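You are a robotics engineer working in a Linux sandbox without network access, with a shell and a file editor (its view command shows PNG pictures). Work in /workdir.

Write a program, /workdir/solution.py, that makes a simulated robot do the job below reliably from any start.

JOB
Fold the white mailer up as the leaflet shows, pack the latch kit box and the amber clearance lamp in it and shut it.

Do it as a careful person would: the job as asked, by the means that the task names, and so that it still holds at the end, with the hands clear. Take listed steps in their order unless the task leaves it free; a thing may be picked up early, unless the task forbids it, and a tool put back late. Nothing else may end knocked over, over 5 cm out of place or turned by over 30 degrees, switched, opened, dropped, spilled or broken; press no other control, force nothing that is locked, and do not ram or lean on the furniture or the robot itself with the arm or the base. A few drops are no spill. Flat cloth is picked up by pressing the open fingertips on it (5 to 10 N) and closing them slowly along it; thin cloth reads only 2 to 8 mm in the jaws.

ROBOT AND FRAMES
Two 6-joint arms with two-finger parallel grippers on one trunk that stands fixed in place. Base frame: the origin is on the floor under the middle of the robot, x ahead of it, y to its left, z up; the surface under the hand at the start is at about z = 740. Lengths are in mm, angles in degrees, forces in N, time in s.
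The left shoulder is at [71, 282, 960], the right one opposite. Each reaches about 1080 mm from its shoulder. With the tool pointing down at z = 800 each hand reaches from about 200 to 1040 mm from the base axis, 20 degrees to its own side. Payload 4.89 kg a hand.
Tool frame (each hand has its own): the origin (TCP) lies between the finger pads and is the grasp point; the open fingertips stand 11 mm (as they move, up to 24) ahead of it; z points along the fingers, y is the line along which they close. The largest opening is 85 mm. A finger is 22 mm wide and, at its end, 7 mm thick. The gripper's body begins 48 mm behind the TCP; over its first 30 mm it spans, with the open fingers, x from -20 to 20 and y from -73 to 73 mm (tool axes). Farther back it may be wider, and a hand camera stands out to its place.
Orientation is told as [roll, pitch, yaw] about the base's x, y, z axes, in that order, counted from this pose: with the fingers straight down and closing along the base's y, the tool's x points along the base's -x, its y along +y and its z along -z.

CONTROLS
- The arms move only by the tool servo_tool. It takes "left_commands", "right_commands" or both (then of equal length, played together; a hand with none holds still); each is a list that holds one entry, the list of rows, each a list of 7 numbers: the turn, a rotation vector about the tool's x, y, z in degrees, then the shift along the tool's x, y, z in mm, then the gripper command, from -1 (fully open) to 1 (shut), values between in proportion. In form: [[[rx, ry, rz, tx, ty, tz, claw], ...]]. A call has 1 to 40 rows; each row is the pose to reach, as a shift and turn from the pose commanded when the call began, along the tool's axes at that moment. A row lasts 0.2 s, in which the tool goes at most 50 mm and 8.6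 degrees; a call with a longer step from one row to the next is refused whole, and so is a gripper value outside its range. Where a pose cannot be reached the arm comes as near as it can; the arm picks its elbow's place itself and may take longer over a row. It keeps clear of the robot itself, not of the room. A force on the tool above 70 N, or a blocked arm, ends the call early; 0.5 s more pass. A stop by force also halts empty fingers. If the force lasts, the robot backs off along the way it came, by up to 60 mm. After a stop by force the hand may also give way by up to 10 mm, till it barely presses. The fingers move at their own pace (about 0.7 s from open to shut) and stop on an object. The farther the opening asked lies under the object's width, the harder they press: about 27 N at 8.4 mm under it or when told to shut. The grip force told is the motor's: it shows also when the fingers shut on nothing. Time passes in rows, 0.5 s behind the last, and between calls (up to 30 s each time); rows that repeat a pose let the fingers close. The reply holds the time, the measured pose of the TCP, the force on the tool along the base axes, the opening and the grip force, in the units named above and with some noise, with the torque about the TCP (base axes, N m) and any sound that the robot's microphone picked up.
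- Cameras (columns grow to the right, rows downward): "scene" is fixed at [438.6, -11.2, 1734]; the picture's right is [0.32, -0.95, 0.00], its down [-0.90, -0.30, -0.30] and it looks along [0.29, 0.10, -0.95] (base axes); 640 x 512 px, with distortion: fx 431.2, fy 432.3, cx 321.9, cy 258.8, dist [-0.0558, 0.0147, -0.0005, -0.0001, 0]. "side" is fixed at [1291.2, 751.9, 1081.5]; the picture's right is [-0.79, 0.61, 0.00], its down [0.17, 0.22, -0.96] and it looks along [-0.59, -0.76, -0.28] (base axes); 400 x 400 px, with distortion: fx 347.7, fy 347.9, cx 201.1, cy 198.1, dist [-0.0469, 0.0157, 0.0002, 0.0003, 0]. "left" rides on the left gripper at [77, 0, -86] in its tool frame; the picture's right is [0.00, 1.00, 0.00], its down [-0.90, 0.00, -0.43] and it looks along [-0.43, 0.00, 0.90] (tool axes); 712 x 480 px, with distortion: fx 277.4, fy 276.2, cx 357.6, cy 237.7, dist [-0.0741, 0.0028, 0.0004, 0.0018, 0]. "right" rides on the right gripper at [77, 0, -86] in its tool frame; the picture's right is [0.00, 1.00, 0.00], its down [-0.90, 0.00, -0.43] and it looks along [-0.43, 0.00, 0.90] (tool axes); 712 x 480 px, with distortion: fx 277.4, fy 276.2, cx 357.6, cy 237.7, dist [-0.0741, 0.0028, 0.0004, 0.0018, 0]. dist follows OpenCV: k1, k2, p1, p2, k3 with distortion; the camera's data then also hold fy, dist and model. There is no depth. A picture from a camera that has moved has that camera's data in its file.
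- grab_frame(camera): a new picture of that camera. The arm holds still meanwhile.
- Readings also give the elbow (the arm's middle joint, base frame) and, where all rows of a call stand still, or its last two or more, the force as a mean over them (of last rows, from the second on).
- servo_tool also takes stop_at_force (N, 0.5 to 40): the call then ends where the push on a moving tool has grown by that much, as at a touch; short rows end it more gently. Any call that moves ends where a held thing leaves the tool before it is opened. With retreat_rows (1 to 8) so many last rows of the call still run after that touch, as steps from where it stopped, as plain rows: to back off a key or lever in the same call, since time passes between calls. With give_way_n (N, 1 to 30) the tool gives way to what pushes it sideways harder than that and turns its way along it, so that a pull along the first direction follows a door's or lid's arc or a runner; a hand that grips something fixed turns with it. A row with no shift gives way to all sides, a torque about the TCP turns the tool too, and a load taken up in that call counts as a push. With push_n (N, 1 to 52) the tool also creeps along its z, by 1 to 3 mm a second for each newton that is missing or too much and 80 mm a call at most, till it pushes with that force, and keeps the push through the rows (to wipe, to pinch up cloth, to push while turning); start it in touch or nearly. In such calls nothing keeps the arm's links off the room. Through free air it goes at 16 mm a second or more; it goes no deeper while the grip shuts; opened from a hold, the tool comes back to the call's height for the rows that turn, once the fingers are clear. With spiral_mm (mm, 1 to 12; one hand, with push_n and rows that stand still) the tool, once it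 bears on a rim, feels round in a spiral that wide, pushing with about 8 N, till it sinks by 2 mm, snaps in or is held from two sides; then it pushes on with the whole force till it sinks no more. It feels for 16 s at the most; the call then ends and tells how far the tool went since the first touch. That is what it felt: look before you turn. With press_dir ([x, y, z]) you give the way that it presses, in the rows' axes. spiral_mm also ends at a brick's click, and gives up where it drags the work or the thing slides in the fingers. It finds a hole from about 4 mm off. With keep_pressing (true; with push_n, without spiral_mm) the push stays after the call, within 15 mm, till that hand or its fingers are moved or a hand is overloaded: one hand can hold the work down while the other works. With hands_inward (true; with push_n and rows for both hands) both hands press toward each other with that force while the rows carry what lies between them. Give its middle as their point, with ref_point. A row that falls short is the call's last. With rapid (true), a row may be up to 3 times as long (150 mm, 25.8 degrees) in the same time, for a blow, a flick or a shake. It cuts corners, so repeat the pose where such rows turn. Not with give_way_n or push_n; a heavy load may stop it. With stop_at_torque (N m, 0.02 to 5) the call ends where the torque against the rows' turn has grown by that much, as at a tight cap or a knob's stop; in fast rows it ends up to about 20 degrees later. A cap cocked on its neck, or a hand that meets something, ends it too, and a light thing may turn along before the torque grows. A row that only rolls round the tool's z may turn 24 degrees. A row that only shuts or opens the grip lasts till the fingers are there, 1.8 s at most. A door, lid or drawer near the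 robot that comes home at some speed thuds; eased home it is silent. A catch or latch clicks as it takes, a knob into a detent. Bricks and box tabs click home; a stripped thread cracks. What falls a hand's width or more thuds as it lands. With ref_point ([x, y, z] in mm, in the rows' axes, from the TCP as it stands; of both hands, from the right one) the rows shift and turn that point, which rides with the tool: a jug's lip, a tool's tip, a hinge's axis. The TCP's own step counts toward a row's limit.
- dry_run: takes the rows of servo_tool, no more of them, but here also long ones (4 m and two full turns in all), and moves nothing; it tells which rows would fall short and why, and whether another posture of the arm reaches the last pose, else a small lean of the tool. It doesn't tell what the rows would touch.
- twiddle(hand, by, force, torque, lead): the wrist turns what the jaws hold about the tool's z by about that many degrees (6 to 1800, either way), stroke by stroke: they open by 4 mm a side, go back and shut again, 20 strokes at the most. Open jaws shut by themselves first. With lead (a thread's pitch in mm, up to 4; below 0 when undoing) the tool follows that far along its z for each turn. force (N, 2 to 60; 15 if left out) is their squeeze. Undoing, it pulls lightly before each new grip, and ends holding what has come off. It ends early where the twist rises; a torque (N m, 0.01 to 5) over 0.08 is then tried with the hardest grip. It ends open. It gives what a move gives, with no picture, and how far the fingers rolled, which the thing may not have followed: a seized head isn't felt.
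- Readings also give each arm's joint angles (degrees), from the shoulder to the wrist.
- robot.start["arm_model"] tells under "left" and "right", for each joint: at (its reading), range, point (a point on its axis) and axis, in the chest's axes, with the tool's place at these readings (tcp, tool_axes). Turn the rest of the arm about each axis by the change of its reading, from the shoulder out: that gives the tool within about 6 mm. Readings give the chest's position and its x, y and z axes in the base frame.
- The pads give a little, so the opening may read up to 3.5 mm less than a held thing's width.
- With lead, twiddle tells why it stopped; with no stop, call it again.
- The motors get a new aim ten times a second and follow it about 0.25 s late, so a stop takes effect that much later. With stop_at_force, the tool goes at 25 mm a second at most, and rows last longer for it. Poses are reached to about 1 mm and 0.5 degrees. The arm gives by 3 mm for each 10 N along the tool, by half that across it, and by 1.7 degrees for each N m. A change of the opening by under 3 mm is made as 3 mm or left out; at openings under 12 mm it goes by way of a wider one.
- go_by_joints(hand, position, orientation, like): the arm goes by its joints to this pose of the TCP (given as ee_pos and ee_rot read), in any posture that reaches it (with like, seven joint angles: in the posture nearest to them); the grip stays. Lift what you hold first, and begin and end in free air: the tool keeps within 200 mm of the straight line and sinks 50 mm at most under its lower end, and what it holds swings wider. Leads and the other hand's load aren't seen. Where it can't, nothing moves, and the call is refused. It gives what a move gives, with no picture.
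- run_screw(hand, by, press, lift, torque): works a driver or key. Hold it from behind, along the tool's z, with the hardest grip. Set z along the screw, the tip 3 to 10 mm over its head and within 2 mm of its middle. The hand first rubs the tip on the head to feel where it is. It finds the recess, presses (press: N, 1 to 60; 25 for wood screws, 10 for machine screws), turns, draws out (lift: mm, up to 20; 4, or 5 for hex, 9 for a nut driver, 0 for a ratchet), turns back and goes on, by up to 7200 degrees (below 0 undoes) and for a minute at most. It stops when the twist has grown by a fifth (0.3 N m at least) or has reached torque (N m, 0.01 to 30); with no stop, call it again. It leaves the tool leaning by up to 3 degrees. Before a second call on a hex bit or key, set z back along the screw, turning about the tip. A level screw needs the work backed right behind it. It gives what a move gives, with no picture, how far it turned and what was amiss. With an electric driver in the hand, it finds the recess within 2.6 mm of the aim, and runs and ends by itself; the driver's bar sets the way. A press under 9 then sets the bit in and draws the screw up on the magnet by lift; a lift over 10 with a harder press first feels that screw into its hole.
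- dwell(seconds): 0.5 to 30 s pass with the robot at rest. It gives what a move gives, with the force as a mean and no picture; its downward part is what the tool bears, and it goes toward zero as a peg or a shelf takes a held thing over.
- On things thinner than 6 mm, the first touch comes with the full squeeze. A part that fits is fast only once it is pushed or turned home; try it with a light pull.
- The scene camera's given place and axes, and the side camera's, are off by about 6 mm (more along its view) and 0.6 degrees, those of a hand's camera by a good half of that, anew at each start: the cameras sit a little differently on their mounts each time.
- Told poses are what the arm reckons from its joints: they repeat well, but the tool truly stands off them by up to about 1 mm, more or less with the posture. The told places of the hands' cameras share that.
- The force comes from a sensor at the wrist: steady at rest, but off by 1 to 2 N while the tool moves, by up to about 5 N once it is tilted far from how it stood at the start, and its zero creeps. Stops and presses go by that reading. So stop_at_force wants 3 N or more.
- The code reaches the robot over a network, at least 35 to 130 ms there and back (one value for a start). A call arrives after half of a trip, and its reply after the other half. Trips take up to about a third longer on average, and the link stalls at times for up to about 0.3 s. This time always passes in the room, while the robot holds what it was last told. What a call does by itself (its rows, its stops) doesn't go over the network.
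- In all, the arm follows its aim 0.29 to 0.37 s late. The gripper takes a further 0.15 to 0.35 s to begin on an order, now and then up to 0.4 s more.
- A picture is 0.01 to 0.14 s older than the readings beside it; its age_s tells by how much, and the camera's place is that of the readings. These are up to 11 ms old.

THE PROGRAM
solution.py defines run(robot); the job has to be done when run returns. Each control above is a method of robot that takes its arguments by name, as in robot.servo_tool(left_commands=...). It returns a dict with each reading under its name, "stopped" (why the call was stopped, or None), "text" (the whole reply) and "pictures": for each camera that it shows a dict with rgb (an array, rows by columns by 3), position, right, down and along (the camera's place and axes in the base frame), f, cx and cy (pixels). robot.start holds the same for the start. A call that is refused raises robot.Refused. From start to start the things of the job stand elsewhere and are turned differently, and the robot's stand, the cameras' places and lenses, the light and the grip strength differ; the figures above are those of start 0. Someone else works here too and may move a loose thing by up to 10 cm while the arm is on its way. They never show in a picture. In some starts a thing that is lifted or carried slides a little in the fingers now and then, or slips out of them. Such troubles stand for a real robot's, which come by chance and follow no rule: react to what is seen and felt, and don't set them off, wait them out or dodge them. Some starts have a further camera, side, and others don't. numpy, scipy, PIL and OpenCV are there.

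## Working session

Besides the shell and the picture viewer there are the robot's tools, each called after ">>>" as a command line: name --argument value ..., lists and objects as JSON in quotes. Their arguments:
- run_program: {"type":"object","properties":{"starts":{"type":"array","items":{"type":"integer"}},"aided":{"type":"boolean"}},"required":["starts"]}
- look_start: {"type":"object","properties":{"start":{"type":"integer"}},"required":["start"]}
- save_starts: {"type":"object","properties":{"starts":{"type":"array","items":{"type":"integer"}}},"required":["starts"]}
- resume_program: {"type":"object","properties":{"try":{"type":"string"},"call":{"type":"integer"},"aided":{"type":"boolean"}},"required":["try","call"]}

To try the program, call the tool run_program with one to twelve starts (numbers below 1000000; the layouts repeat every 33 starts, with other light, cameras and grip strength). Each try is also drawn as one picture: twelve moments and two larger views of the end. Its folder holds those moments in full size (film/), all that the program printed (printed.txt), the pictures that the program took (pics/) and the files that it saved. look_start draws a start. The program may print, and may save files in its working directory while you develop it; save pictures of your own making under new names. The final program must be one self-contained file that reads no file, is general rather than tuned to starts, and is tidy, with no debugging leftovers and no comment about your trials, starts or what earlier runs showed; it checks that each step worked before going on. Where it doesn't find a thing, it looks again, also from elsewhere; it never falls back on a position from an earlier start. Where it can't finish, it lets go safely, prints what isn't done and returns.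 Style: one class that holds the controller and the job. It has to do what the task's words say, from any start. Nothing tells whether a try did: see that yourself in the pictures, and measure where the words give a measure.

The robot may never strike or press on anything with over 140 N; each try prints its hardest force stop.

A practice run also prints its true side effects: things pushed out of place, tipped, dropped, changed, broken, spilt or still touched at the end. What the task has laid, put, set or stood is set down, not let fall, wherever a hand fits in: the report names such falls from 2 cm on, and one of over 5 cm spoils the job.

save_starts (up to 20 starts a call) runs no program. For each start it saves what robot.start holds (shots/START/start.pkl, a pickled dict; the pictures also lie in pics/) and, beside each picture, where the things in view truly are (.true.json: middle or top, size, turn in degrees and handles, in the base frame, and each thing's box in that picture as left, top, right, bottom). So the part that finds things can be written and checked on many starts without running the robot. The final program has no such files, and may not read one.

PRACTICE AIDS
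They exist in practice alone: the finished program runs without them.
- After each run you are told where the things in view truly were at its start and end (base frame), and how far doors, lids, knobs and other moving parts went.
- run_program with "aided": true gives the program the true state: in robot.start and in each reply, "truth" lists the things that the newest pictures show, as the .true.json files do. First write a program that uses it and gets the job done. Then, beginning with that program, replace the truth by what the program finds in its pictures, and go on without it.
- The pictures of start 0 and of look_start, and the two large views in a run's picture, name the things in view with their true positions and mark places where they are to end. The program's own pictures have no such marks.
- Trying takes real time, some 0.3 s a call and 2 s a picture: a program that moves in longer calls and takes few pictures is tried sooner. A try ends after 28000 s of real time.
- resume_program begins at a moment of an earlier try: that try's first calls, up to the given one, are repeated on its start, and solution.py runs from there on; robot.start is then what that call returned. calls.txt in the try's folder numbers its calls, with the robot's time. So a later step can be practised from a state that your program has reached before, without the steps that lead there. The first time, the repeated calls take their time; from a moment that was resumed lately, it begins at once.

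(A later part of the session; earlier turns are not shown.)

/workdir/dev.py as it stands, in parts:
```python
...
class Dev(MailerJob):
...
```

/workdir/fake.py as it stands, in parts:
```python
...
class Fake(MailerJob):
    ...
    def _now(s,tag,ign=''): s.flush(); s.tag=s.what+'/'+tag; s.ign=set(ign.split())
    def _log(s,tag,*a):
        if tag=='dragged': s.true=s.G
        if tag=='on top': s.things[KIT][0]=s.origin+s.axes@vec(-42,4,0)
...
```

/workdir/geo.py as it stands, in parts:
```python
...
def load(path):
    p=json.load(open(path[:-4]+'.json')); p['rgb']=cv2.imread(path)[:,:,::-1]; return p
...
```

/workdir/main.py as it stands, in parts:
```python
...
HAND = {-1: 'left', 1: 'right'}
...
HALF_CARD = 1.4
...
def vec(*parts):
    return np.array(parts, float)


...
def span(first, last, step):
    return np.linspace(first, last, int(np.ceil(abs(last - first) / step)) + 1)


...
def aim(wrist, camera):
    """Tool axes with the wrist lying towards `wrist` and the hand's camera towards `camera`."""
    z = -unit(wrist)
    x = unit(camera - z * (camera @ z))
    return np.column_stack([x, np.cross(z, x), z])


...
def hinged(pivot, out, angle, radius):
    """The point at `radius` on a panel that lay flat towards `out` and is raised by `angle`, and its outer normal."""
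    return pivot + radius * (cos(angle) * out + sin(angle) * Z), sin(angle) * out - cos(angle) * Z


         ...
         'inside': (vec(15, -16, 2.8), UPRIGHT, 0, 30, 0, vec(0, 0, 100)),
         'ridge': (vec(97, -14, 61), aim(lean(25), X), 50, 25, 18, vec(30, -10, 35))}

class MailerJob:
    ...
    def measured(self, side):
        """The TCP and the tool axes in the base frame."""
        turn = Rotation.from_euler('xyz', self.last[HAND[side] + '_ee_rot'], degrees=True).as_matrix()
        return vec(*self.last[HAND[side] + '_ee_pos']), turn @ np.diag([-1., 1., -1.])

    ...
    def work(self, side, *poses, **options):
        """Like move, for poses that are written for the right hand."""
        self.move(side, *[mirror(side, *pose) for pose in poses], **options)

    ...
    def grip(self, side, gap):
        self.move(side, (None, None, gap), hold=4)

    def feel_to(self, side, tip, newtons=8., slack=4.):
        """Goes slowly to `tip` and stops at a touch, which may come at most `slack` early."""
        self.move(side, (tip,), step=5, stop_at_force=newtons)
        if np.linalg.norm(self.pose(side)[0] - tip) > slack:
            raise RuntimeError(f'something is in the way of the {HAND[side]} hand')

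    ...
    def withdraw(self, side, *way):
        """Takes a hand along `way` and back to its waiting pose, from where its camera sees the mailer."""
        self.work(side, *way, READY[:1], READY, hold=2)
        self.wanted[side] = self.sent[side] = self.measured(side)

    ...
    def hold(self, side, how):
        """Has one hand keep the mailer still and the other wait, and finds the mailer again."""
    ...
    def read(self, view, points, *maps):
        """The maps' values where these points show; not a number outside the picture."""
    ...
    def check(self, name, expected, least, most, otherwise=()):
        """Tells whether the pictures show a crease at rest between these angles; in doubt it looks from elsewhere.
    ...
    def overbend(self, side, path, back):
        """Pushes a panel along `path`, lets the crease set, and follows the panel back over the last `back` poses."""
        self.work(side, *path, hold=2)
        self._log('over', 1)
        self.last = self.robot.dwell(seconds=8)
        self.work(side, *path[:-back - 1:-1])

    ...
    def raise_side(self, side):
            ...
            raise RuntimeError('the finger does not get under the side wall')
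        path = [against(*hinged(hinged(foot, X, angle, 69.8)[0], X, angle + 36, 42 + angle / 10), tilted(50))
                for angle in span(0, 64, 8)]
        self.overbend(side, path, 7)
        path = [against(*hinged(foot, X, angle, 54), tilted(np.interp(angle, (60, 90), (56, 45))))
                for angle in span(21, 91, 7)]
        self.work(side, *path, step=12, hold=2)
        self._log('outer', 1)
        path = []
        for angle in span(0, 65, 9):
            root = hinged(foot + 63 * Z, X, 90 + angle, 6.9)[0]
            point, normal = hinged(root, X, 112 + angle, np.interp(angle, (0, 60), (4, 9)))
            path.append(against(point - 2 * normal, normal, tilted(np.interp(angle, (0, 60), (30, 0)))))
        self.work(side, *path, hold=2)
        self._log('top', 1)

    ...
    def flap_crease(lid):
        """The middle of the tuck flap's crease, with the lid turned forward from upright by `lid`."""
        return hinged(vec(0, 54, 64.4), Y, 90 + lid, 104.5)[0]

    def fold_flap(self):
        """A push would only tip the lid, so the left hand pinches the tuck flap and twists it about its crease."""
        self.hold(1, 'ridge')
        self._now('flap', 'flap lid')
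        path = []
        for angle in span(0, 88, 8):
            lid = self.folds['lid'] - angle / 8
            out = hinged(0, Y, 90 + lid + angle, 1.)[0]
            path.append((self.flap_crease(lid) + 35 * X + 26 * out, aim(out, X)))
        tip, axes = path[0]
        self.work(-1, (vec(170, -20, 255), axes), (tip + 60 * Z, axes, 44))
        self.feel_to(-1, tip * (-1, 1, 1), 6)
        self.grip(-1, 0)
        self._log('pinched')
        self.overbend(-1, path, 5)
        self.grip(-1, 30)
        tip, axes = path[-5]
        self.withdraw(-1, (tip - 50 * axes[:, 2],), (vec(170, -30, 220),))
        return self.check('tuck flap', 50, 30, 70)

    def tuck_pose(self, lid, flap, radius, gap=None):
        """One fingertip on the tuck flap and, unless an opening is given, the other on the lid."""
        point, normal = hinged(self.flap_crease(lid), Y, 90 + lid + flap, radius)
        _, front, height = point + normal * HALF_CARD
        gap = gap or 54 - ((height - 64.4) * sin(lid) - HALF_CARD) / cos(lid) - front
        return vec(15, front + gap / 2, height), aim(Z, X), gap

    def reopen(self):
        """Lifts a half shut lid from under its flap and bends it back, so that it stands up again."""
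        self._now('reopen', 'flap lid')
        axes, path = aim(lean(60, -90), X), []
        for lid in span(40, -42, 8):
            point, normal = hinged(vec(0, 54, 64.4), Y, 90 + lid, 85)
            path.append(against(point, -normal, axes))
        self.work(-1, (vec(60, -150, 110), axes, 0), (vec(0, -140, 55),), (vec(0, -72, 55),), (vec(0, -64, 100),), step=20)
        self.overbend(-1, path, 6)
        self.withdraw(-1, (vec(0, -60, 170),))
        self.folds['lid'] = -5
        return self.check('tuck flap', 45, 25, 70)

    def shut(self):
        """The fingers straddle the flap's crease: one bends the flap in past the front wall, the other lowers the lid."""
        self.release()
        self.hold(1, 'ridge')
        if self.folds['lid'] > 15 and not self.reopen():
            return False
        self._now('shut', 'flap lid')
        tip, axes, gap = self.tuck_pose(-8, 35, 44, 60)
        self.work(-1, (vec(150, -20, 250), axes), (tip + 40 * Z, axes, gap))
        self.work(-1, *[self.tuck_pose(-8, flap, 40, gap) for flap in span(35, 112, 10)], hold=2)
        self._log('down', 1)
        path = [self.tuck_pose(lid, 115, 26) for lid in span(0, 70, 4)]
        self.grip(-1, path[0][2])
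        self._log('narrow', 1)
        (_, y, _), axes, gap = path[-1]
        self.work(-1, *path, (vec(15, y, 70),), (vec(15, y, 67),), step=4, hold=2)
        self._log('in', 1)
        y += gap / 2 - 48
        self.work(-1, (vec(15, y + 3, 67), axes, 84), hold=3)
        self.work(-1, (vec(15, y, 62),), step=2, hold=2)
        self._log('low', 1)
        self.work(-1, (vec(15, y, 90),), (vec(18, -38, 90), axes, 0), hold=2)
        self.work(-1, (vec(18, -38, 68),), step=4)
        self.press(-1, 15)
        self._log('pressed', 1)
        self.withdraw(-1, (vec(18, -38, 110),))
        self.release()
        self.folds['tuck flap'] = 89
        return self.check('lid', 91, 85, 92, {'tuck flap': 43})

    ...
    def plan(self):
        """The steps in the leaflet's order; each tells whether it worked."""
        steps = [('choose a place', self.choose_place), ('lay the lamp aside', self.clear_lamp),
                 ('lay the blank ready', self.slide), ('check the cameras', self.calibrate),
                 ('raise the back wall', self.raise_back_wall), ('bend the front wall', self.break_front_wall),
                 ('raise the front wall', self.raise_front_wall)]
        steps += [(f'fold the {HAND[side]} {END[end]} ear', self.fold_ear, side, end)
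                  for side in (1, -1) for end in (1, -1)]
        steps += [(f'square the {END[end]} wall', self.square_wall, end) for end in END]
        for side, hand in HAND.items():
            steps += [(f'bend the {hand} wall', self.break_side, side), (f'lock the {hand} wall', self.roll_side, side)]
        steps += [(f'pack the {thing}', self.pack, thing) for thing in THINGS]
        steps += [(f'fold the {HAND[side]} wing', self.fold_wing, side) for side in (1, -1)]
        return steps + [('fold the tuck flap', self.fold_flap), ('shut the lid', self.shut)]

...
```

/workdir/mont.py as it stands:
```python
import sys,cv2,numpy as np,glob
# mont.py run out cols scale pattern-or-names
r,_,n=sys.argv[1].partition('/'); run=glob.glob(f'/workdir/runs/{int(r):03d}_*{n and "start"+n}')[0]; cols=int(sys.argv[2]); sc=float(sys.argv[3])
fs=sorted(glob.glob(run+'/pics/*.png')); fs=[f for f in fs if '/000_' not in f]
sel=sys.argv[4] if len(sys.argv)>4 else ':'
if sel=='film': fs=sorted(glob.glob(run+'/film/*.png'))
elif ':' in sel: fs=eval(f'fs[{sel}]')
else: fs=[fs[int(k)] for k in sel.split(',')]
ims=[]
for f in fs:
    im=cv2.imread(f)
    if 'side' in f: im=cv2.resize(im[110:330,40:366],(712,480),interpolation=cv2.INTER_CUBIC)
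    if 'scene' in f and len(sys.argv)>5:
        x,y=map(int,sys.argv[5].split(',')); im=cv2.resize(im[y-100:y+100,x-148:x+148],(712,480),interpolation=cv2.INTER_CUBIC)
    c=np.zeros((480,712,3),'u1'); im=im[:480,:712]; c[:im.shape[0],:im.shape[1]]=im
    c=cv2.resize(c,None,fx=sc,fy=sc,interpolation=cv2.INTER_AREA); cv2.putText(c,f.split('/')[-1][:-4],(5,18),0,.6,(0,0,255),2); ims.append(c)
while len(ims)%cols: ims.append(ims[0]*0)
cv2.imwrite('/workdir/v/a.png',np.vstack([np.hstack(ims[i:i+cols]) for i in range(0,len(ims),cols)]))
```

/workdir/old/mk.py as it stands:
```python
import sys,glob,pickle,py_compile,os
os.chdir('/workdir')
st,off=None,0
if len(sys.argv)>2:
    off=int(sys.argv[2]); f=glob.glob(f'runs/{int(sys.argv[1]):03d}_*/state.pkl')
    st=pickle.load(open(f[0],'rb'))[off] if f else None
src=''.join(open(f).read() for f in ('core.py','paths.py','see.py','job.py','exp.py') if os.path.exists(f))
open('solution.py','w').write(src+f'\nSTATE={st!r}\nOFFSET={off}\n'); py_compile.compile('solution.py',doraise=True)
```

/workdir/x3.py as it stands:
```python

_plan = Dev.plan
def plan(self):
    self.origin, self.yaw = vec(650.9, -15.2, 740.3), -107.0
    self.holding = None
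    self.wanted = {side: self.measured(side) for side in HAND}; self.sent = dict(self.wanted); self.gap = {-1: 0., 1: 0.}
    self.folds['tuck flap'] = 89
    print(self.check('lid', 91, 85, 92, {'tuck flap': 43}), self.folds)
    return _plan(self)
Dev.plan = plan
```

>>> resume_program --try "048_start5" --call 498 --aided true

```text
start 5: the program ran to its end; ended at 1008 s after 58 calls; force stops 0; side effects: ml box lid is still touched; ml box flap is still touched; ml box right side is still touched; ml box right roll is still touched; picture: runs/052_start5/film.png
truly, at the start (base frame, mm): white mailer middle [750.0, 62.0, 741.0], turned -152.0 degrees; latch kit box middle [987.0, 317.0, 749.0], turned -139.0 degrees; white mailer inside top [752.0, 58.0, 743.0], turned -152.0 degrees; amber clearance lamp middle [558.0, -171.0, 749.0], turned -153.0 degrees; white mailer right lid wing middle [736.0, -137.0, 741.0], turned to 0.0 degrees (shut 90.0, open 0.0); white mailer right back ear middle [689.0, -66.0, 741.0], turned to 0.0 degrees (shut 90.0, open 0.0); white mailer right inner wall middle [578.0, -29.0, 741.0], turned to 0.0 degrees (shut 90.0, open 0.0); white mailer right wall top middle [608.0, -13.0, 741.0], turned to 0.0 degrees (shut 90.0, open 0.0); white mailer right outer wall middle [639.0, 3.0, 741.0], turned to -0.0 degrees (shut 90.0, open 0.0); white mailer lid middle [829.0, -88.0, 741.0], turned to -0.0 degrees (shut 90.0, open 0.0); white mailer back wall middle [790.0, -14.0, 741.0], turned to -0.0 degrees (shut 90.0, open 0.0); white mailer tuck flap middle [867.0, -159.0, 741.0], turned to -0.0 degrees (shut 90.0, open 0.0); brown bullet plug middle [656.0, -372.0, 746.0], turned 45.0 degrees; white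 mailer right front ear middle [610.0, 83.0, 741.0], turned to -0.0 degrees (shut 90.0, open 0.0); white mailer front wall middle [710.0, 137.0, 741.0], turned to 0.0 degrees (shut 90.0, open 0.0); white mailer left front ear middle [811.0, 190.0, 741.0], turned to -0.0 degrees (shut 90.0, open 0.0)
truly, at the end (base frame, mm): white mailer middle [647.0, -15.0, 741.0], turned -106.0 degrees; white mailer lid middle [654.0, -17.0, 828.0], turned to 62.8 degrees (shut 90.0, open 0.0); white mailer right wall top middle [623.0, -101.0, 804.0], turned to 93.3 degrees (shut 90.0, open 0.0); white mailer right lid wing middle [622.0, -92.0, 808.0], turned to 93.5 degrees (shut 90.0, open 0.0); white mailer tuck flap middle [606.0, -4.0, 824.0], turned to 110.6 degrees (shut 90.0, open 0.0); white mailer right outer wall middle [622.0, -105.0, 773.0], turned to 90.4 degrees (shut 90.0, open 0.0); white mailer right inner wall middle [624.0, -98.0, 773.0], turned to 86.1 degrees (shut 90.0, open 0.0); white mailer left lid wing middle [665.0, 63.0, 808.0], turned to 94.0 degrees (shut 90.0, open 0.0); white mailer front wall middle [595.0, 0.0, 773.0], turned to 89.7 degrees (shut 90.0, open 0.0); white mailer left wall top middle [671.0, 72.0, 804.0], turned to 92.7 degrees (shut 90.0, open 0.0); white mailer back wall middle [699.0, -29.0, 773.0], turned to 90.3 degrees (shut 90.0, open 0.0); white mailer left inner wall middle [670.0, 68.0, 773.0], turned to 86.6 degrees (shut 90.0, open 0.0); white mailer left outer wall middle [672.0, 75.0, 773.0], turned to 89.6 degrees (shut 90.0, open 0.0); brown bullet plug middle [656.0, -372.0, 746.0], turned 45.0 degrees; green bullet plug middle [617.0, -411.0, 746.0], turned 45.0 degrees; green bullet plug middle [595.0, -433.0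, 746.0], turned 45.0 degrees
truly, parts that move: white mailer right lid wing turns from 90 (shut) to 0 (open) degrees: 0 at the start, 0 to 93.6 on the way, 93.5 at the end; white mailer right back ear turns from 90 (shut) to 0 (open) degrees: 0 at the start, 0 to 0 on the way, 0 at the end; white mailer right inner wall turns from 90 (shut) to 0 (open) degrees: 0 at the start, 0 to 86.1 on the way, 86.1 at the end; white mailer right wall top turns from 90 (shut) to 0 (open) degrees: 0 at the start, 0 to 93.3 on the way, 93.3 at the end; white mailer right outer wall turns from 90 (shut) to 0 (open) degrees: -0 at the start, -0 to 90.4 on the way, 90.4 at the end; white mailer lid turns from 90 (shut) to 0 (open) degrees: -0 at the start, -7.8 to 62.8 on the way, 62.8 at the end; white mailer back wall turns from 90 (shut) to 0 (open) degrees: -0 at the start, -0 to 90.7 on the way, 90.3 at the end; white mailer tuck flap turns from 90 (shut) to 0 (open) degrees: -0 at the start, -0 to 115.1 on the way, 110.6 at the end
The mailer is folded, packed and shut.
```

```bash
cd /workdir && cat runs/052_start5/dev.txt | cut -c1-250; python3 mont.py 52 3 0.6 -17::2
```

```text
== shut the lid #498 t=930
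   !! stopped in row 4 (right hand): the held thing left the tool; the commanded pose is now the measured one
   held r [ 94.8 -13.1  62.6] F[ 8.2 -2.2 22.8] g51.5 
41.3 (43.6, 46.5, 46.5, 46.5) 41.3 46.4 46.4
30 (31, 32, 33, 34, 35, 36, 36, 36) 30.4 37.1 37.1
30 (32, 34, 36, 38, 40, 42, 42, 42) 30.4 42.2 42.2
30 (34, 38, 42, 46, 46, 46) 30.4 46.4 46.4
down [-15.   59.4 159.6] [-15.2  59.3 162. ] [ 0.1 -0.9  4. ] 60.8 {'Tflap': 105.1, 'lid': -0.2, 'Bwall': 89.5}
   !! stopped in row 5 (left hand): the held thing left the tool; the commanded pose is now the measured one
narrow [-15.   59.4 159.6] [-15.   59.5 161.2] [-0.  -0.9  2.9] 25.0 {'Tflap': 115.1, 'lid': -7.8, 'Bwall': 89.3}
0 g25.6 [-15.   42.6 159.2] [-15.1  44.1 161.1] [-0.3  0.6  4.1] 25.0 {'Tflap': 109.8, 'lid': 0.8, 'Bwall': 89.4}
16 g26.5 [-15.   18.6 149.2] [-15.2  20.1 152.5] [-1.   0.7  6.1] 25.3 {'Tflap': 108.1, 'lid': 14.7, 'Bwall': 90.0}
31 g29.8 [-15.   -0.7 133.1] [-15.3   0.1 134.9] [ 0.1 -1.   3.9] 28.5 {'Tflap': 112.0, 'lid': 29.4, 'Bwall': 90.6}
43 g34.8 [-15.  -10.7 117.6] [-15.4  -9.7 119.6] [-1.  -2.3  5.8] 35.8 {'Tflap': 110.2, 'lid': 39.2, 'Bwall': 90.7}
51 g40.2 [-15.  -14.4 106. ] [-15.1 -13.4 108.5] [-0.6 -2.   4.2] 41.3 {'Tflap': 111.1, 'lid': 46.4, 'Bwall': 90.6}
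58 g48.7 [-15.  -15.   93.6] [-15.1 -13.6  97.1] [ 0.3 -2.2  7.3] 50.9 {'Tflap': 112.1, 'lid': 53.0, 'Bwall': 90.5}
70 g74.7 [-15.   -6.   74.1] [-15.2  -5.9  76.1] [-0.6 -3.3  4.9] 76.2 {'lid': 62.8, 'Tflap': 110.6, 'Bwall': 90.3}
The mailer is folded, packed and shut.
== END #556 t=1008
```

View /workdir/v/a.png

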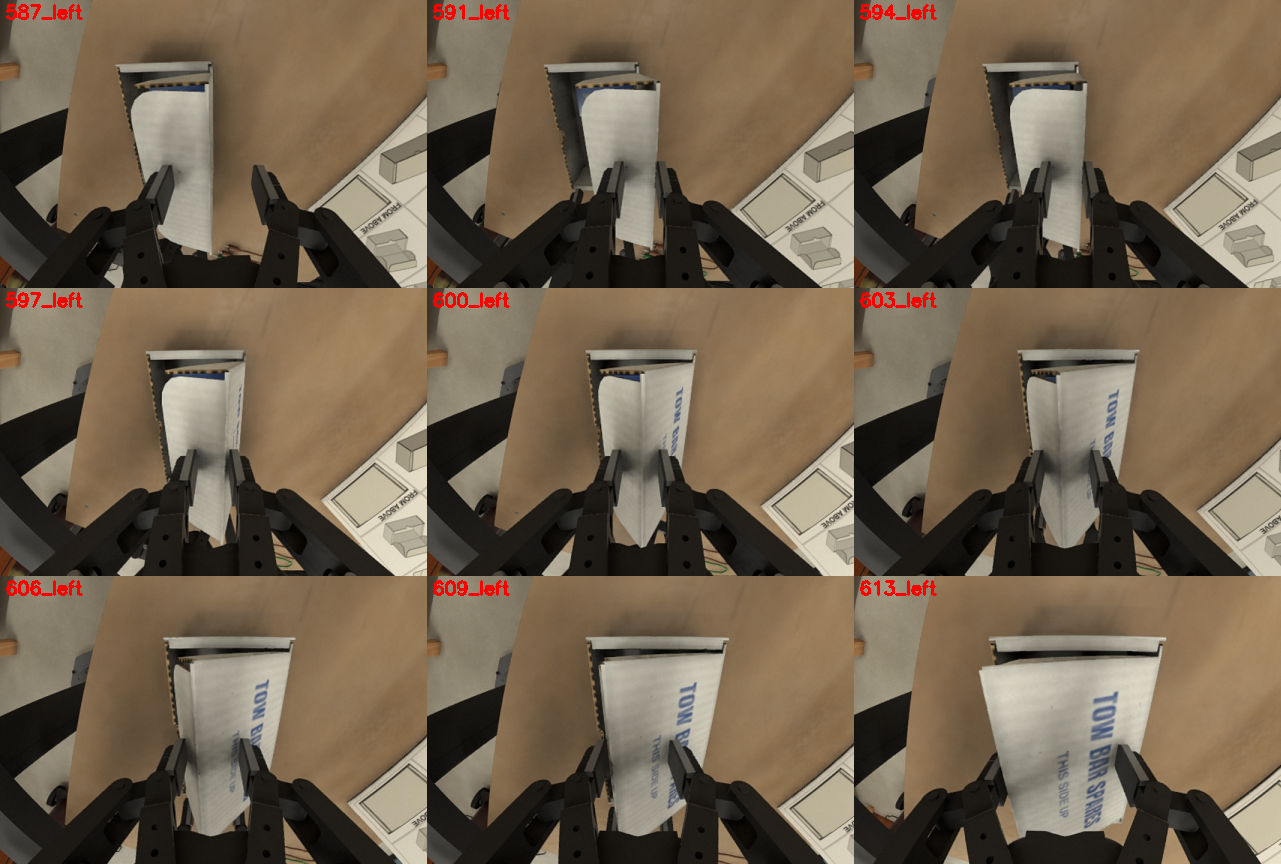

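```bash
cd /workdir && python3 mk.py 48/5 "shut" to="shut" tries=2 x=x3.py
```

```text
resume 048_start5 498 shut the lid
```

>>> resume_program --try "048_start5" --call 535 --aided true

```text
start 5: the program ran to its end; ended at 1262 s after 111 calls; force stops 0; side effects: none; picture: runs/053_start5/film.png
truly, at the start (base frame, mm): white mailer middle [750.0, 62.0, 741.0], turned -152.0 degrees; latch kit box middle [987.0, 317.0, 749.0], turned -139.0 degrees; white mailer inside top [752.0, 58.0, 743.0], turned -152.0 degrees; amber clearance lamp middle [558.0, -171.0, 749.0], turned -153.0 degrees; white mailer right lid wing middle [736.0, -137.0, 741.0], turned to 0.0 degrees (shut 90.0, open 0.0); white mailer right back ear middle [689.0, -66.0, 741.0], turned to 0.0 degrees (shut 90.0, open 0.0); white mailer right inner wall middle [578.0, -29.0, 741.0], turned to 0.0 degrees (shut 90.0, open 0.0); white mailer right wall top middle [608.0, -13.0, 741.0], turned to 0.0 degrees (shut 90.0, open 0.0); white mailer right outer wall middle [639.0, 3.0, 741.0], turned to -0.0 degrees (shut 90.0, open 0.0); white mailer lid middle [829.0, -88.0, 741.0], turned to -0.0 degrees (shut 90.0, open 0.0); white mailer back wall middle [790.0, -14.0, 741.0], turned to -0.0 degrees (shut 90.0, open 0.0); white mailer tuck flap middle [867.0, -159.0, 741.0], turned to -0.0 degrees (shut 90.0, open 0.0); brown bullet plug middle [656.0, -372.0, 746.0], turned 45.0 degrees; white mailer right front ear middle [610.0, 83.0, 741.0], turned to -0.0 degrees (shut 90.0, open 0.0); white mailer front wall middle [710.0, 137.0, 741.0], turned to 0.0 degrees (shut 90.0, open 0.0); white mailer left front ear middle [811.0, 190.0, 741.0], turned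 to -0.0 degrees (shut 90.0, open 0.0)
truly, at the end (base frame, mm): white mailer middle [661.0, -9.0, 741.0], turned -110.0 degrees; latch kit box middle [677.0, 28.0, 752.0], turned 160.0 degrees; white mailer inside top [665.0, -11.0, 743.0], turned -110.0 degrees; amber clearance lamp middle [656.0, -32.0, 752.0], turned 160.0 degrees; white mailer right lid wing middle [631.0, -84.0, 815.0], turned to 93.4 degrees (shut 90.0, open 0.0); white mailer left lid wing middle [685.0, 67.0, 815.0], turned to 93.8 degrees (shut 90.0, open 0.0); white mailer right wall top middle [631.0, -94.0, 804.0], turned to 92.8 degrees (shut 90.0, open 0.0); white mailer left wall top middle [691.0, 75.0, 804.0], turned to 91.4 degrees (shut 90.0, open 0.0); white mailer right outer wall middle [629.0, -98.0, 773.0], turned to 89.6 degrees (shut 90.0, open 0.0); white mailer left outer wall middle [692.0, 79.0, 773.0], turned to 89.6 degrees (shut 90.0, open 0.0); white mailer right inner wall middle [632.0, -91.0, 773.0], turned to 86.6 degrees (shut 90.0, open 0.0); white mailer tuck flap middle [604.0, 11.0, 861.0], turned to 39.7 degrees (shut 90.0, open 0.0); white mailer lid middle [671.0, -13.0, 834.0], turned to 55.2 degrees (shut 90.0, open 0.0); white mailer front wall middle [611.0, 9.0, 773.0], turned to 90.9 degrees (shut 90.0, open 0.0); white mailer back wall middle [712.0, -28.0, 773.0], turned to 90.3 degrees (shut 90.0, open 0.0); brown bullet plug middle [656.0, -372.0, 746.0], turned 45.0 degrees
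truly, parts that move: white mailer right lid wing turns from 90 (shut) to 0 (open) degrees: 0 at the start, 0 to 93.5 on the way, 93.4 at the end; white mailer right back ear turns from 90 (shut) to 0 (open) degrees: 0 at the start, 0 to 0 on the way, 0 at the end; white mailer right inner wall turns from 90 (shut) to 0 (open) degrees: 0 at the start, 0 to 86.6 on the way, 86.6 at the end; white mailer right wall top turns from 90 (shut) to 0 (open) degrees: 0 at the start, 0 to 93 on the way, 92.8 at the end; white mailer right outer wall turns from 90 (shut) to 0 (open) degrees: -0 at the start, -0 to 90.4 on the way, 89.6 at the end; white mailer lid turns from 90 (shut) to 0 (open) degrees: -0 at the start, -39.1 to 88.6 on the way, 55.2 at the end; white mailer back wall turns from 90 (shut) to 0 (open) degrees: -0 at the start, -0 to 91.2 on the way, 90.3 at the end; white mailer tuck flap turns from 90 (shut) to 0 (open) degrees: -0 at the start, -0 to 95 on the way, 39.7 at the end
  FAILED shut ()
  FAILED shut ()
Not done: shut the lid
```

```bash
cd /workdir && cat runs/053_start5/dev.txt | cut -c1-200; cat > x4.py <<'E'

_plan = Dev.plan
def plan(self):
    self.wanted = {side: self.measured(side) for side in HAND}; self.sent = dict(self.wanted); self.gap = {-1: 0., 1: 0.}
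    self.holding = -1, 'tipped floor'
    print(self.check('back wall', 20, 13, 60), self.folds['back wall'])
    return _plan(self)
Dev.plan = plan
E
python3 mk.py 48/22 "raise the back" to="bend the front" tries=2 x=x4.py; sed -n 100,125p runs/048_start22/calls.txt | tr '\n' ';'
```

```text
   scan lid: 59.7 lead -68 true 54.7 Bwall=90/87 lid=55/91 Tflap=43/89
   scan lid: 59.7 lead -109 true 54.7 Bwall=90/87 lid=55/91 Tflap=43/89
   scan lid: 59.7 lead -146 true 54.7 Bwall=90/87 lid=55/91 Tflap=43/89
False {'floor': 0.0, 'front wall': np.float64(90.56527322468828), 'back wall': np.float64(90.24803815870933), 'lid': np.float64(54.34845745379229), 'tuck flap': np.float64(43.17308352377915), 'left fr
== shut the lid #507 t=1028
   !! stopped in row 3 (right hand): the held thing left the tool; the commanded pose is now the measured one
   held r [ 94.  -13.2  62.7] F[ 9.2 -3.3 26.7] g49.9 
   fit [652.8 -13.7] -106.3 moved [-2.5  1.4  0.8] n 402/1 sd 0.25 ERR [-0.4 -0.3] -0.1
   over l [ -0.  108.1 129.8] F[-2.5 -1.2  1.1] g0.0 r [ 96.3 -15.4  62.9] F[ 9.1 -3.1 26.4] g48.3 
   scan tuck flap: 32.5 lead 33 true 52.4 Tflap=52/45
   down l [-14.4  58.5 165.5] F[-0.7 -1.8  9. ] g61.4 r [ 96.5 -16.   62.8] F[ 5.4 -1.8 25.7] g48.0 
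   narrow l [-14.7  59.8 163.5] F[-1.  -0.2  5. ] g28.2 r [ 96.5 -16.   62.8] F[ 5.1 -1.7 25.9] g48.0 
   in l [-15.   -8.4  69.7] F[-4.3 -9.1  7.9] g77.1 r [ 96.2 -15.1  62.4] F[ 4.5  0.7 23.9] g48.0 
   low l [-14.7 -15.1  65.5] F[-2.1  1.4  4.5] g85.1 r [ 96.2 -14.9  62.3] F[ 4.5  0.8 24.3] g48.0 
   pressed l [-17.6 -38.3  68. ] F[-1.4 -5.9 18.9] g0.0 r [ 96.4 -14.2  62.2] F[ 4.3  1.7 23.4] g48.0 
   !! stopped in row 3 (right hand): the held thing left the tool; the commanded pose is now the measured one
   fit [658.1 -11.7] -108.0 moved [-2.1  3.6 -1.7] n 264/1 sd 0.26 ERR [-0.9 -0.4] 0.1
   scan lid: 59.7 lead -87 true 54.3 Bwall=90/87 lid=54/91 Tflap=43/89
   scan lid: 57.2 lead -128 true 54.3 Bwall=90/87 lid=54/91 Tflap=43/89
   scan lid: 57.2 lead -173 true 54.3 Bwall=90/87 lid=54/91 Tflap=43/89
  FAILED shut ()
   held r [ 94.2 -13.9  63.6] F[ 7.9 -3.6 25.4] g50.9 
   !! stopped in row 28 (right hand): the held thing left the tool; the commanded pose is now the measured one
   over l [  0.1 108.2 130.1] F[-1.2 -1.   1.6] g0.0 r [ 93.1 -12.3  63.8] F[ 5.3 -1.7 30.4] g49.9 
   fit [658.4  -9.5] -108.5 moved [-2.3 -0.1 -0.6] n 393/1 sd 0.23 ERR [-0.6 -0.4] -0.1
   scan tuck flap: 32.5 lead 42 true 50.0 Tflap=50/45
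   down l [-15.   59.8 158.9] F[-0.4  0.1  1. ] g60.5 r [ 95.3 -11.   63.7] F[ 4.2 -1.2 30. ] g49.6 
   narrow l [-15.1  60.2 161. ] F[-0.  -0.2  3.7] g25.6 r [ 95.2 -11.1  63.7] F[ 4.2 -0.8 30.1] g49.9 
   in l [-15.4  -4.9  69.2] F[-1.3 -0.6  6.6] g75.5 r [ 94.9 -11.   63.8] F[ 3.8 -0.9 29.7] g49.9 
   low l [-15.5 -13.9  67. ] F[-3.   2.5 11.5] g83.8 r [ 94.9 -11.   63.8] F[ 3.4 -0.9 29.7] g49.9 
   pressed l [-17.6 -36.8  67.6] F[-2.5 -4.2 19.9] g0.0 r [ 95.3 -10.4  62.9] F[ 4.   0.9 27.4] g49.6 
   !! stopped in row 4 (right hand): the held thing left the tool; the commanded pose is now the measured one
   fit [660.9  -8.6] -109.6 moved [-1.5  2.  -1.1] n 245/1 sd 0.26 ERR [-0.7 -0.4] 0.0
   scan lid: 59.7 lead -92 true 55.2 Bwall=90/87 lid=55/91 Tflap=40/89
   scan lid: 59.7 lead -121 true 55.2 Bwall=90/87 lid=55/91 Tflap=40/89
   scan lid: 59.7 lead -148 true 55.2 Bwall=90/87 lid=55/91 Tflap=40/89
  FAILED shut ()
Not done: shut the lid
== END #609 t=1262
resume 048_start22 69 raise the back wall
100 153.9 s servo_tool;101 156.7 s servo_tool;102 160.4 s servo_tool;103 161.6 s servo_tool;104 163.7 s servo_tool;105 164.9 s servo_tool;106 166.4 s servo_tool;107 167.9 s servo_tool;108 169.5 s servo_tool;109 171.0 s servo_tool;110 172.3 s servo_tool;111 173.5 s servo_tool;112 178.8 s servo_tool;113 178.8 s grab_frame;114 178.9 s grab_frame;115 179.0 s grab_frame;116 183.7 s servo_tool;117 183.7 s grab_frame;118 188.0 s servo_tool;119 194.7 s servo_tool;120 199.7 s servo_tool;121 199.8 s grab_frame;122 199.9 s grab_frame;123 200.0 s grab_frame;124 201.3 s servo_tool;125 202.8 s servo_tool;
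```

```bash
cd /workdir && python3 - <<'E'
import pickle,numpy as np
np.set_printoptions(precision=0,suppress=True,linewidth=220)
for s in (3,4,5,7,8,16,20,23,30):
    L=pickle.load(open(f'/workdir/runs/048_start{s}/log.pkl','rb'))
    for e in L:
        if e['kind']=='scan' and e['name']=='tuck flap': print(s,(e['scores']-e['scores'].max()).astype(int))
E
python3 show.py 48/5 62 true
```

```text
3 [-59 -57 -55 -55 -53 -46 -36 -31 -31 -19  -1   0  -4  -5  -7  -8 -10 -11 -10  -8  -6  -7  -8  -9 -10 -10 -12 -12 -11]
3 [-116 -112 -111 -110 -107 -100  -90  -84  -83  -68  -47  -42  -47  -45  -33  -25  -25  -23  -15   -3    0   -8  -16  -18  -20  -23  -26  -28  -28]
4 [-77 -75 -69 -63 -60 -52 -43 -49 -56 -46 -26 -16 -17 -17 -15 -12  -9  -6  -4  -1   0  -2  -5  -8 -11 -13 -15 -16 -16]
5 [-76 -76 -75 -70 -60 -55 -54 -45 -37 -43 -49 -37 -12   0   0  -4  -7  -7 -10 -15 -15 -13 -14 -15 -15 -14 -13 -13 -13]
7 [-81 -80 -79 -78 -74 -66 -61 -58 -56 -55 -56 -47 -29 -18 -17 -16 -14 -11  -6   0   0  -2  -5  -7  -9 -11 -12 -13 -13]
8 [-86 -79 -69 -64 -63 -60 -47 -30 -22 -12  -2  -8 -16 -16 -15 -14 -12  -9  -6  -1   0  -1  -2  -3  -3  -4  -6  -8  -9]
8 [-148 -141 -130 -125 -124 -121 -107  -88  -78  -67  -51  -45  -47  -50  -44  -37  -34  -29  -18   -4    0   -7  -14  -17  -19  -21  -23  -27  -30]
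16 [-81 -71 -66 -65 -64 -53 -34 -25 -25 -14   0  -5 -15 -18 -19 -20 -23 -25 -27 -25 -24 -25 -26 -27 -28 -28 -29 -29 -29]
16 [-115 -105  -98  -97  -96  -84  -65  -55  -54  -42  -25  -27  -35  -34  -24  -17  -17  -17  -12   -2    0   -8  -14  -15  -17  -19  -21  -23  -24]
20 [-63 -62 -58 -47 -29 -20 -20 -20 -10   0  -7 -16 -17 -16 -15 -10  -5  -5  -4  -2  -1  -2  -4  -5  -7  -9 -10 -11 -12]
20 [-112 -110 -106  -95  -77  -67  -67  -65  -54  -42  -48  -54  -54  -56  -48  -31  -21  -17  -10    0    0   -7  -12  -14  -17  -19  -20  -23  -24]
23 [-47 -29 -19 -19 -19 -10   0  -7 -16 -16 -16 -15 -14 -14 -13 -11  -9  -7  -5  -1   0  -2  -2  -2  -2  -4  -8 -12 -13]
23 [-105  -87  -77  -76  -75  -64  -53  -59  -66  -64  -60  -59  -60  -50  -36  -28  -23  -18  -10    0    0  -14  -19  -17  -19  -23  -27  -32  -34]
30 [-64 -61 -49 -32 -25 -24 -16  -6 -12 -20 -22 -23 -22 -21 -19 -17 -14 -14 -11  -4   0   0  -3  -8 -13 -15 -16 -16 -16]
79 fits; truth [ 644.9  -17.5 -105.9] {'right wall top': 93.3, 'right outer wall': 90.2, 'right inner wall': 86.0, 'right front ear': 89.7, 'right back ear': 89.7, 'right wing': 93.6, 'front wall': 89.7, 'lid': -5.8, 'back wall': 89.4, 'left wing': 94.1, 'tuck flap': 49.9, 'left wall top': 92.9} 
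model {'front wall': np.float64(89.15094928141112), 'back wall': np.float64(89.07132362085225), 'lid': np.float64(-5.608631197084752), 'tuck flap': np.float64(32.5), 'left front ear': 89.5, 'left back ear': 89.5, 'left outer wall': 89.6, 'left wall top': 92.7, 'left inner wall': 86.7, 'left wing': np.float64(93.35653088551868), 'right front ear': 89.5, 'right back ear': 89.5, 'right outer wall': 89.6, 'right wall top': 92.7, 'right inner wall': 86.7, 'right wing': np.float64(93.59075396152738)}
   fit [644.2 -17.4] -106.0 moved [-0. -0.  0.] n 494/12 sd 0.24 
```

View /workdir/v/a.png

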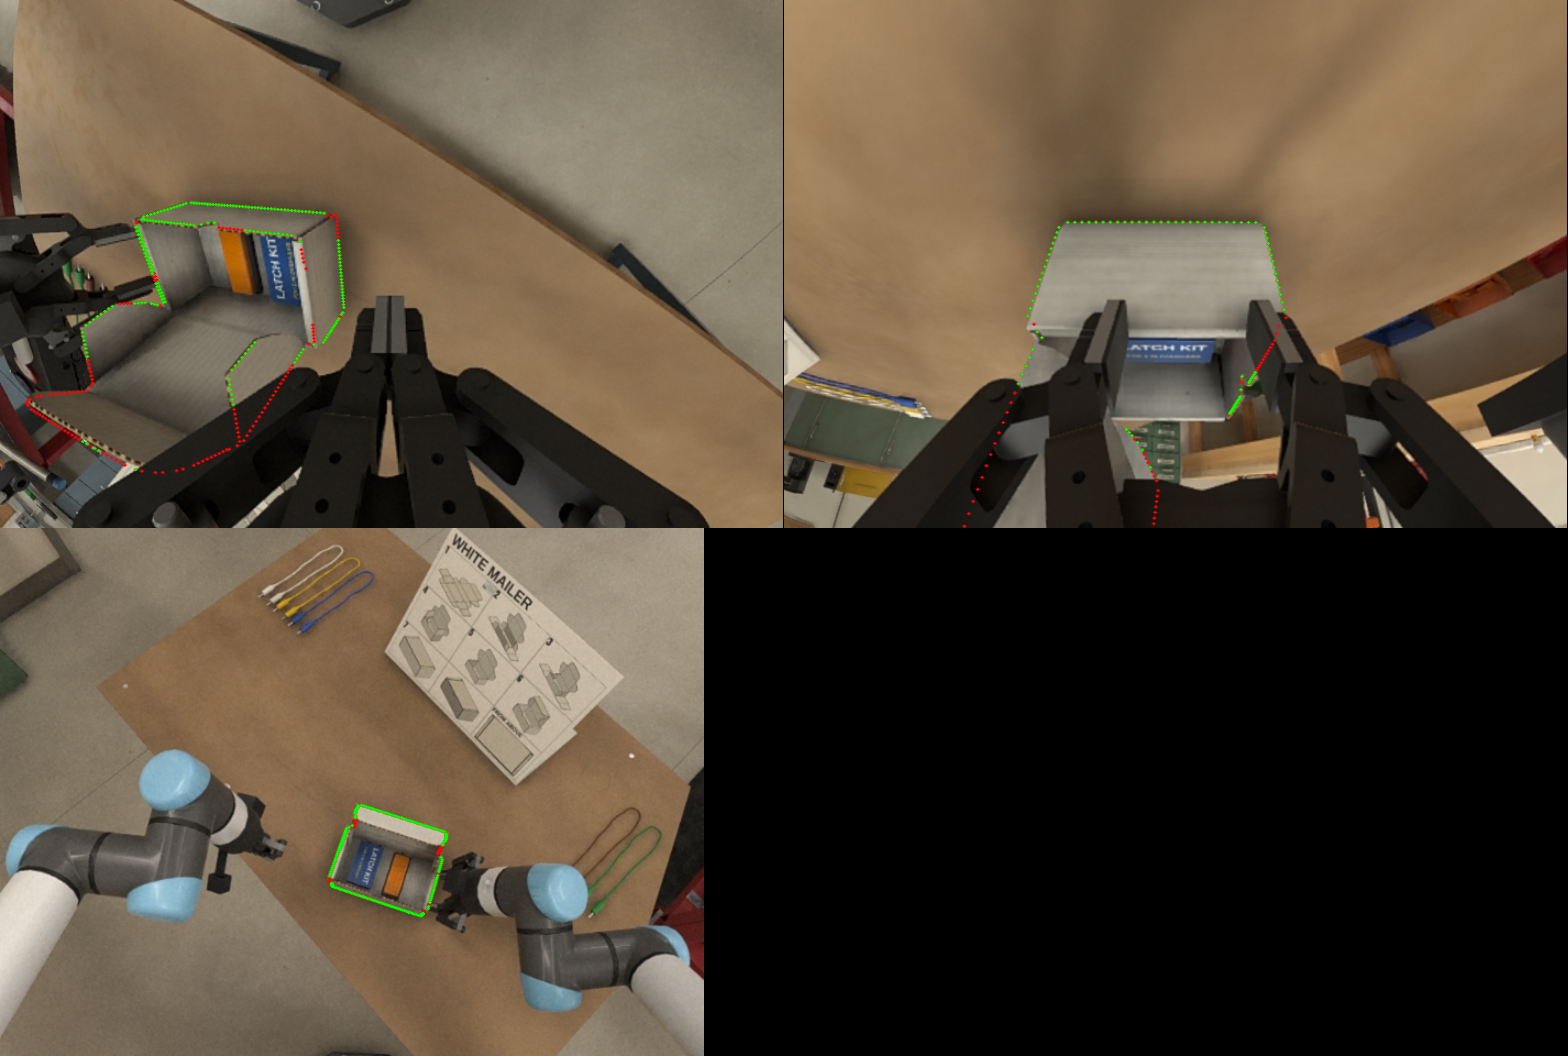

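```bash
cd /workdir && python3 - <<'E'
s=open('main.py').read()
def rep(a,b):
    global s
    assert s.count(a)==1,(a,s.count(a))
    s=s.replace(a,b)
rep('''        path = []
        for angle in span(0, 88, 8):
            lid = self.folds['lid'] - angle / 8
''','''        rest, path = self.folds['tuck flap'], []
        for angle in span(rest, 112, 8):
            lid = self.folds['lid'] - 11 * (angle - rest) / (112 - rest)
''')
rep('''        self.overbend(-1, path, 5)
        self.grip(-1, 30)
        tip, axes = path[-5]
''','''        self.overbend(-1, path, 6)
        self.grip(-1, 30)
        tip, axes = path[-6:][0]
''')
rep("return self.check('tuck flap', 50, 30, 70)","return self.check('tuck flap', 63, 52, 80)")
rep("return self.check('tuck flap', 45, 25, 70)","return self.check('tuck flap', 50, 40, 70)")
rep("if self.folds['lid'] > 15 and not self.reopen():","if self.folds['lid'] > 15 and not (self.reopen() and self.fold_flap()):")
rep("self.tuck_pose(-8, 35, 44, 60)","self.tuck_pose(-6, 48, 44, 60)")
rep("self.tuck_pose(-8, flap, 40, gap) for flap in span(35, 112, 10)","self.tuck_pose(-6, flap, 40, gap) for flap in span(48, 112, 10)")
rep("50, 25, 18, vec(30, -10, 35)","50, 25, 13, vec(30, -10, 35)")
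open('main.py','w').write(s)
E
for a in "5 647 -16 -105" "3 680 25 -105" "16 615 23 -105" "2 720 -40 -105" "2 580 80 -105"; do python3 fake.py $a -p | cut -c1-200 | grep -E "tuck|shut"; done;  python3 mk.py 48/5 "shut" to="shut" tries=2 look x=x3.py
```

```text
fold the tuck flap/flap: l.armlow:-58@4.28
shut the lid: r.pad-rout:2@5.0 r.pad-rtop:2@5.0 r.pad-rfe:5@5.0 r.pad-rin:5@5.0
shut the lid/shut: GRIPPERS:17@4.35 l.pad-front:0@7.0
fold the tuck flap/flap: l.armlow:-58@4.28
shut the lid: r.pad-rout:2@5.0 r.pad-rtop:2@5.0 r.pad-rfe:5@5.0 r.pad-rin:5@5.0
shut the lid/shut: GRIPPERS:17@4.35 l.pad-front:0@7.0
fold the tuck flap/flap: l.armlow:-58@4.28
shut the lid: r.pad-rout:2@5.0 r.pad-rtop:2@5.0 r.pad-rfe:5@5.0 r.pad-rin:5@5.0
shut the lid/shut: GRIPPERS:17@4.35 l.pad-front:0@7.0
fold the tuck flap/flap: l.elbow:2@1.16 l.REACH:-99@2.0 l.armlow:-58@4.28
shut the lid: r.pad-rout:2@5.0 r.pad-rtop:2@5.0 r.pad-rfe:5@5.0 r.pad-rin:5@5.0
shut the lid/shut: l.elbow:21@1.17 GRIPPERS:17@4.35 l.pad-front:0@7.0
fold the tuck flap/flap: l.armlow:-58@4.28
shut the lid: r.pad-rout:2@5.0 r.pad-rtop:2@5.0 r.pad-rfe:5@5.0 r.pad-rin:5@5.0
shut the lid/shut: GRIPPERS:17@4.35 l.pad-front:0@7.0
resume 048_start5 498 shut the lid
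```

```bash
cd /workdir && python3 - <<'E'
s=open('main.py').read()
def rep(a,b):
    global s
    assert s.count(a)==1,(a,s.count(a))
    s=s.replace(a,b)
a=s.index("    def fold_flap(self):"); b=s.index("    def tuck_pose(")
s=s[:a]+'''    def twist_flap(self):
        """A push would only tip the lid, so the left hand pinches the tuck flap and twists it about its crease."""
        self.hold(1, 'ridge')
        self._now('flap', 'flap lid')
        path = []
        for angle in span(self.folds['tuck flap'], 88, 8):
            lid = self.folds['lid'] - (angle - self.folds['tuck flap']) / 8
            out = hinged(0, Y, 90 + lid + angle, 1.)[0]
            path.append((self.flap_crease(lid) + 35 * X + 26 * out, aim(out, X)))
        tip, axes = path[0]
        self.work(-1, (vec(170, -20, 255), axes), (tip - 60 * axes[:, 2], axes, 44))
        self.feel_to(-1, tip * (-1, 1, 1), 6)
        self.grip(-1, 0)
        self._log('pinched')
        self.overbend(-1, path, 5)
        self.grip(-1, 30)
        tip, axes = path[-5]
        self.withdraw(-1, (tip - 50 * axes[:, 2],), (vec(170, -30, 220),))
        return self.check('tuck flap', 50, 38, 70)

    def press_flap(self):
        """Bends the tuck flap further, with the flat of the fingertips on its edge, which leaves the lid upright."""
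        self.hold(1, 'ridge')
        self._now('press', 'flap lid')
        lid, path = self.folds['lid'], []
        for angle in span(35, 120, 8):
            radius, behind = (58.5, 3) if lid + angle < 90 else (44.5, -11)
            point = hinged(self.flap_crease(lid), Y, 90 + lid + angle, radius)[0]
            path.append((point + vec(15, behind, HALF_CARD), aim(Z, -Y)))
        tip, axes = path[0]
        self.work(-1, (vec(150, -20, 250), axes), (tip + 25 * Z,))
        self.overbend(-1, path, len(path))
        self.withdraw(-1, (tip + 15 * Z,), (vec(150, -20, 235),))
        return self.check('tuck flap', 63, 54, 80)

'''+s[b:]
rep("self.reopen() and self.fold_flap()","self.reopen() and self.press_flap()")
rep("return steps + [('fold the tuck flap', self.fold_flap), ('shut the lid', self.shut)]","return steps + [('bend the tuck flap', self.twist_flap), ('fold the tuck flap', self.press_flap),\n                        ('shut the lid', self.shut)]")
rep("return self.check('tuck flap', 50, 40, 70)","return self.check('tuck flap', 50, 38, 70)")
open('main.py','w').write(s)
E
for a in "5 647 -16 -105" "3 690 25 -105" "2 580 80 -105"; do python3 fake.py $a -p | cut -c1-200 | grep -E "tuck|shut"; done;  python3 mk.py 48/5 "shut" to="shut" tries=2 look x=x3.py
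```

```text
shut the lid: r.pad-rout:2@5.0 r.pad-rtop:2@5.0 r.pad-rfe:5@5.0 r.pad-rin:5@5.0
shut the lid/shut: GRIPPERS:17@4.35 l.pad-front:0@7.0
shut the lid: r.pad-rout:2@5.0 r.pad-rtop:2@5.0 r.pad-rfe:5@5.0 r.pad-rin:5@5.0
shut the lid/shut: GRIPPERS:17@4.35 l.pad-front:0@7.0
shut the lid: r.pad-rout:2@5.0 r.pad-rtop:2@5.0 r.pad-rfe:5@5.0 r.pad-rin:5@5.0
shut the lid/shut: GRIPPERS:17@4.35 l.pad-front:0@7.0
resume 048_start5 498 shut the lid
```

>>> resume_program --try "048_start5" --call 535 --aided true

```text
start 5: the program ran to its end; ended at 1186 s after 107 calls; force stops 0; side effects: none; picture: runs/054_start5/film.png
truly, at the start (base frame, mm): white mailer middle [750.0, 62.0, 741.0], turned -152.0 degrees; latch kit box middle [987.0, 317.0, 749.0], turned -139.0 degrees; white mailer inside top [752.0, 58.0, 743.0], turned -152.0 degrees; amber clearance lamp middle [558.0, -171.0, 749.0], turned -153.0 degrees; white mailer right lid wing middle [736.0, -137.0, 741.0], turned to 0.0 degrees (shut 90.0, open 0.0); white mailer right back ear middle [689.0, -66.0, 741.0], turned to 0.0 degrees (shut 90.0, open 0.0); white mailer right inner wall middle [578.0, -29.0, 741.0], turned to 0.0 degrees (shut 90.0, open 0.0); white mailer right wall top middle [608.0, -13.0, 741.0], turned to 0.0 degrees (shut 90.0, open 0.0); white mailer right outer wall middle [639.0, 3.0, 741.0], turned to -0.0 degrees (shut 90.0, open 0.0); white mailer lid middle [829.0, -88.0, 741.0], turned to -0.0 degrees (shut 90.0, open 0.0); white mailer back wall middle [790.0, -14.0, 741.0], turned to -0.0 degrees (shut 90.0, open 0.0); white mailer tuck flap middle [867.0, -159.0, 741.0], turned to -0.0 degrees (shut 90.0, open 0.0); brown bullet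 plug middle [656.0, -372.0, 746.0], turned 45.0 degrees; white mailer right front ear middle [610.0, 83.0, 741.0], turned to -0.0 degrees (shut 90.0, open 0.0); white mailer front wall middle [710.0, 137.0, 741.0], turned to 0.0 degrees (shut 90.0, open 0.0); white mailer left front ear middle [811.0, 190.0, 741.0], turned to -0.0 degrees (shut 90.0, open 0.0)
truly, at the end (base frame, mm): white mailer middle [656.0, -12.0, 741.0], turned -110.0 degrees; latch kit box middle [672.0, 25.0, 752.0], turned 160.0 degrees; white mailer inside top [659.0, -14.0, 743.0], turned -110.0 degrees; amber clearance lamp middle [651.0, -36.0, 752.0], turned 160.0 degrees; white mailer right lid wing middle [625.0, -87.0, 816.0], turned to 93.4 degrees (shut 90.0, open 0.0); white mailer right wall top middle [625.0, -97.0, 804.0], turned to 92.8 degrees (shut 90.0, open 0.0); white mailer left lid wing middle [680.0, 64.0, 816.0], turned to 93.8 degrees (shut 90.0, open 0.0); white mailer left wall top middle [686.0, 73.0, 804.0], turned to 92.1 degrees (shut 90.0, open 0.0); white mailer right outer wall middle [624.0, -100.0, 773.0], turned to 89.6 degrees (shut 90.0, open 0.0); white mailer left outer wall middle [687.0, 76.0, 773.0], turned to 89.6 degrees (shut 90.0, open 0.0); white mailer right inner wall middle [626.0, -93.0, 773.0], turned to 86.6 degrees (shut 90.0, open 0.0); white mailer tuck flap middle [599.0, 8.0, 860.0], turned to 43.6 degrees (shut 90.0, open 0.0); white mailer lid middle [665.0, -16.0, 835.0], turned to 54.5 degrees (shut 90.0, open 0.0); white mailer front wall middle [605.0, 6.0, 773.0], turned to 90.9 degrees (shut 90.0, open 0.0); white mailer back wall middle [706.0, -30.0, 773.0], turned to 90.5 degrees (shut 90.0, open 0.0); brown bullet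 plug middle [656.0, -372.0, 746.0], turned 45.0 degrees
truly, parts that move: white mailer right lid wing turns from 90 (shut) to 0 (open) degrees: 0 at the start, 0 to 93.5 on the way, 93.4 at the end; white mailer right back ear turns from 90 (shut) to 0 (open) degrees: 0 at the start, 0 to 90.3 on the way, 89.5 at the end; white mailer right inner wall turns from 90 (shut) to 0 (open) degrees: 0 at the start, 0 to 86.6 on the way, 86.6 at the end; white mailer right wall top turns from 90 (shut) to 0 (open) degrees: 0 at the start, 0 to 93 on the way, 92.8 at the end; white mailer right outer wall turns from 90 (shut) to 0 (open) degrees: -0 at the start, -0 to 90.4 on the way, 89.6 at the end; white mailer lid turns from 90 (shut) to 0 (open) degrees: -0 at the start, -37.7 to 88.2 on the way, 54.5 at the end; white mailer back wall turns from 90 (shut) to 0 (open) degrees: -0 at the start, -0 to 91.2 on the way, 90.5 at the end; white mailer tuck flap turns from 90 (shut) to 0 (open) degrees: -0 at the start, -0 to 114.6 on the way, 43.6 at the end
  FAILED shut ()
  FAILED shut ()
Not done: shut the lid
```

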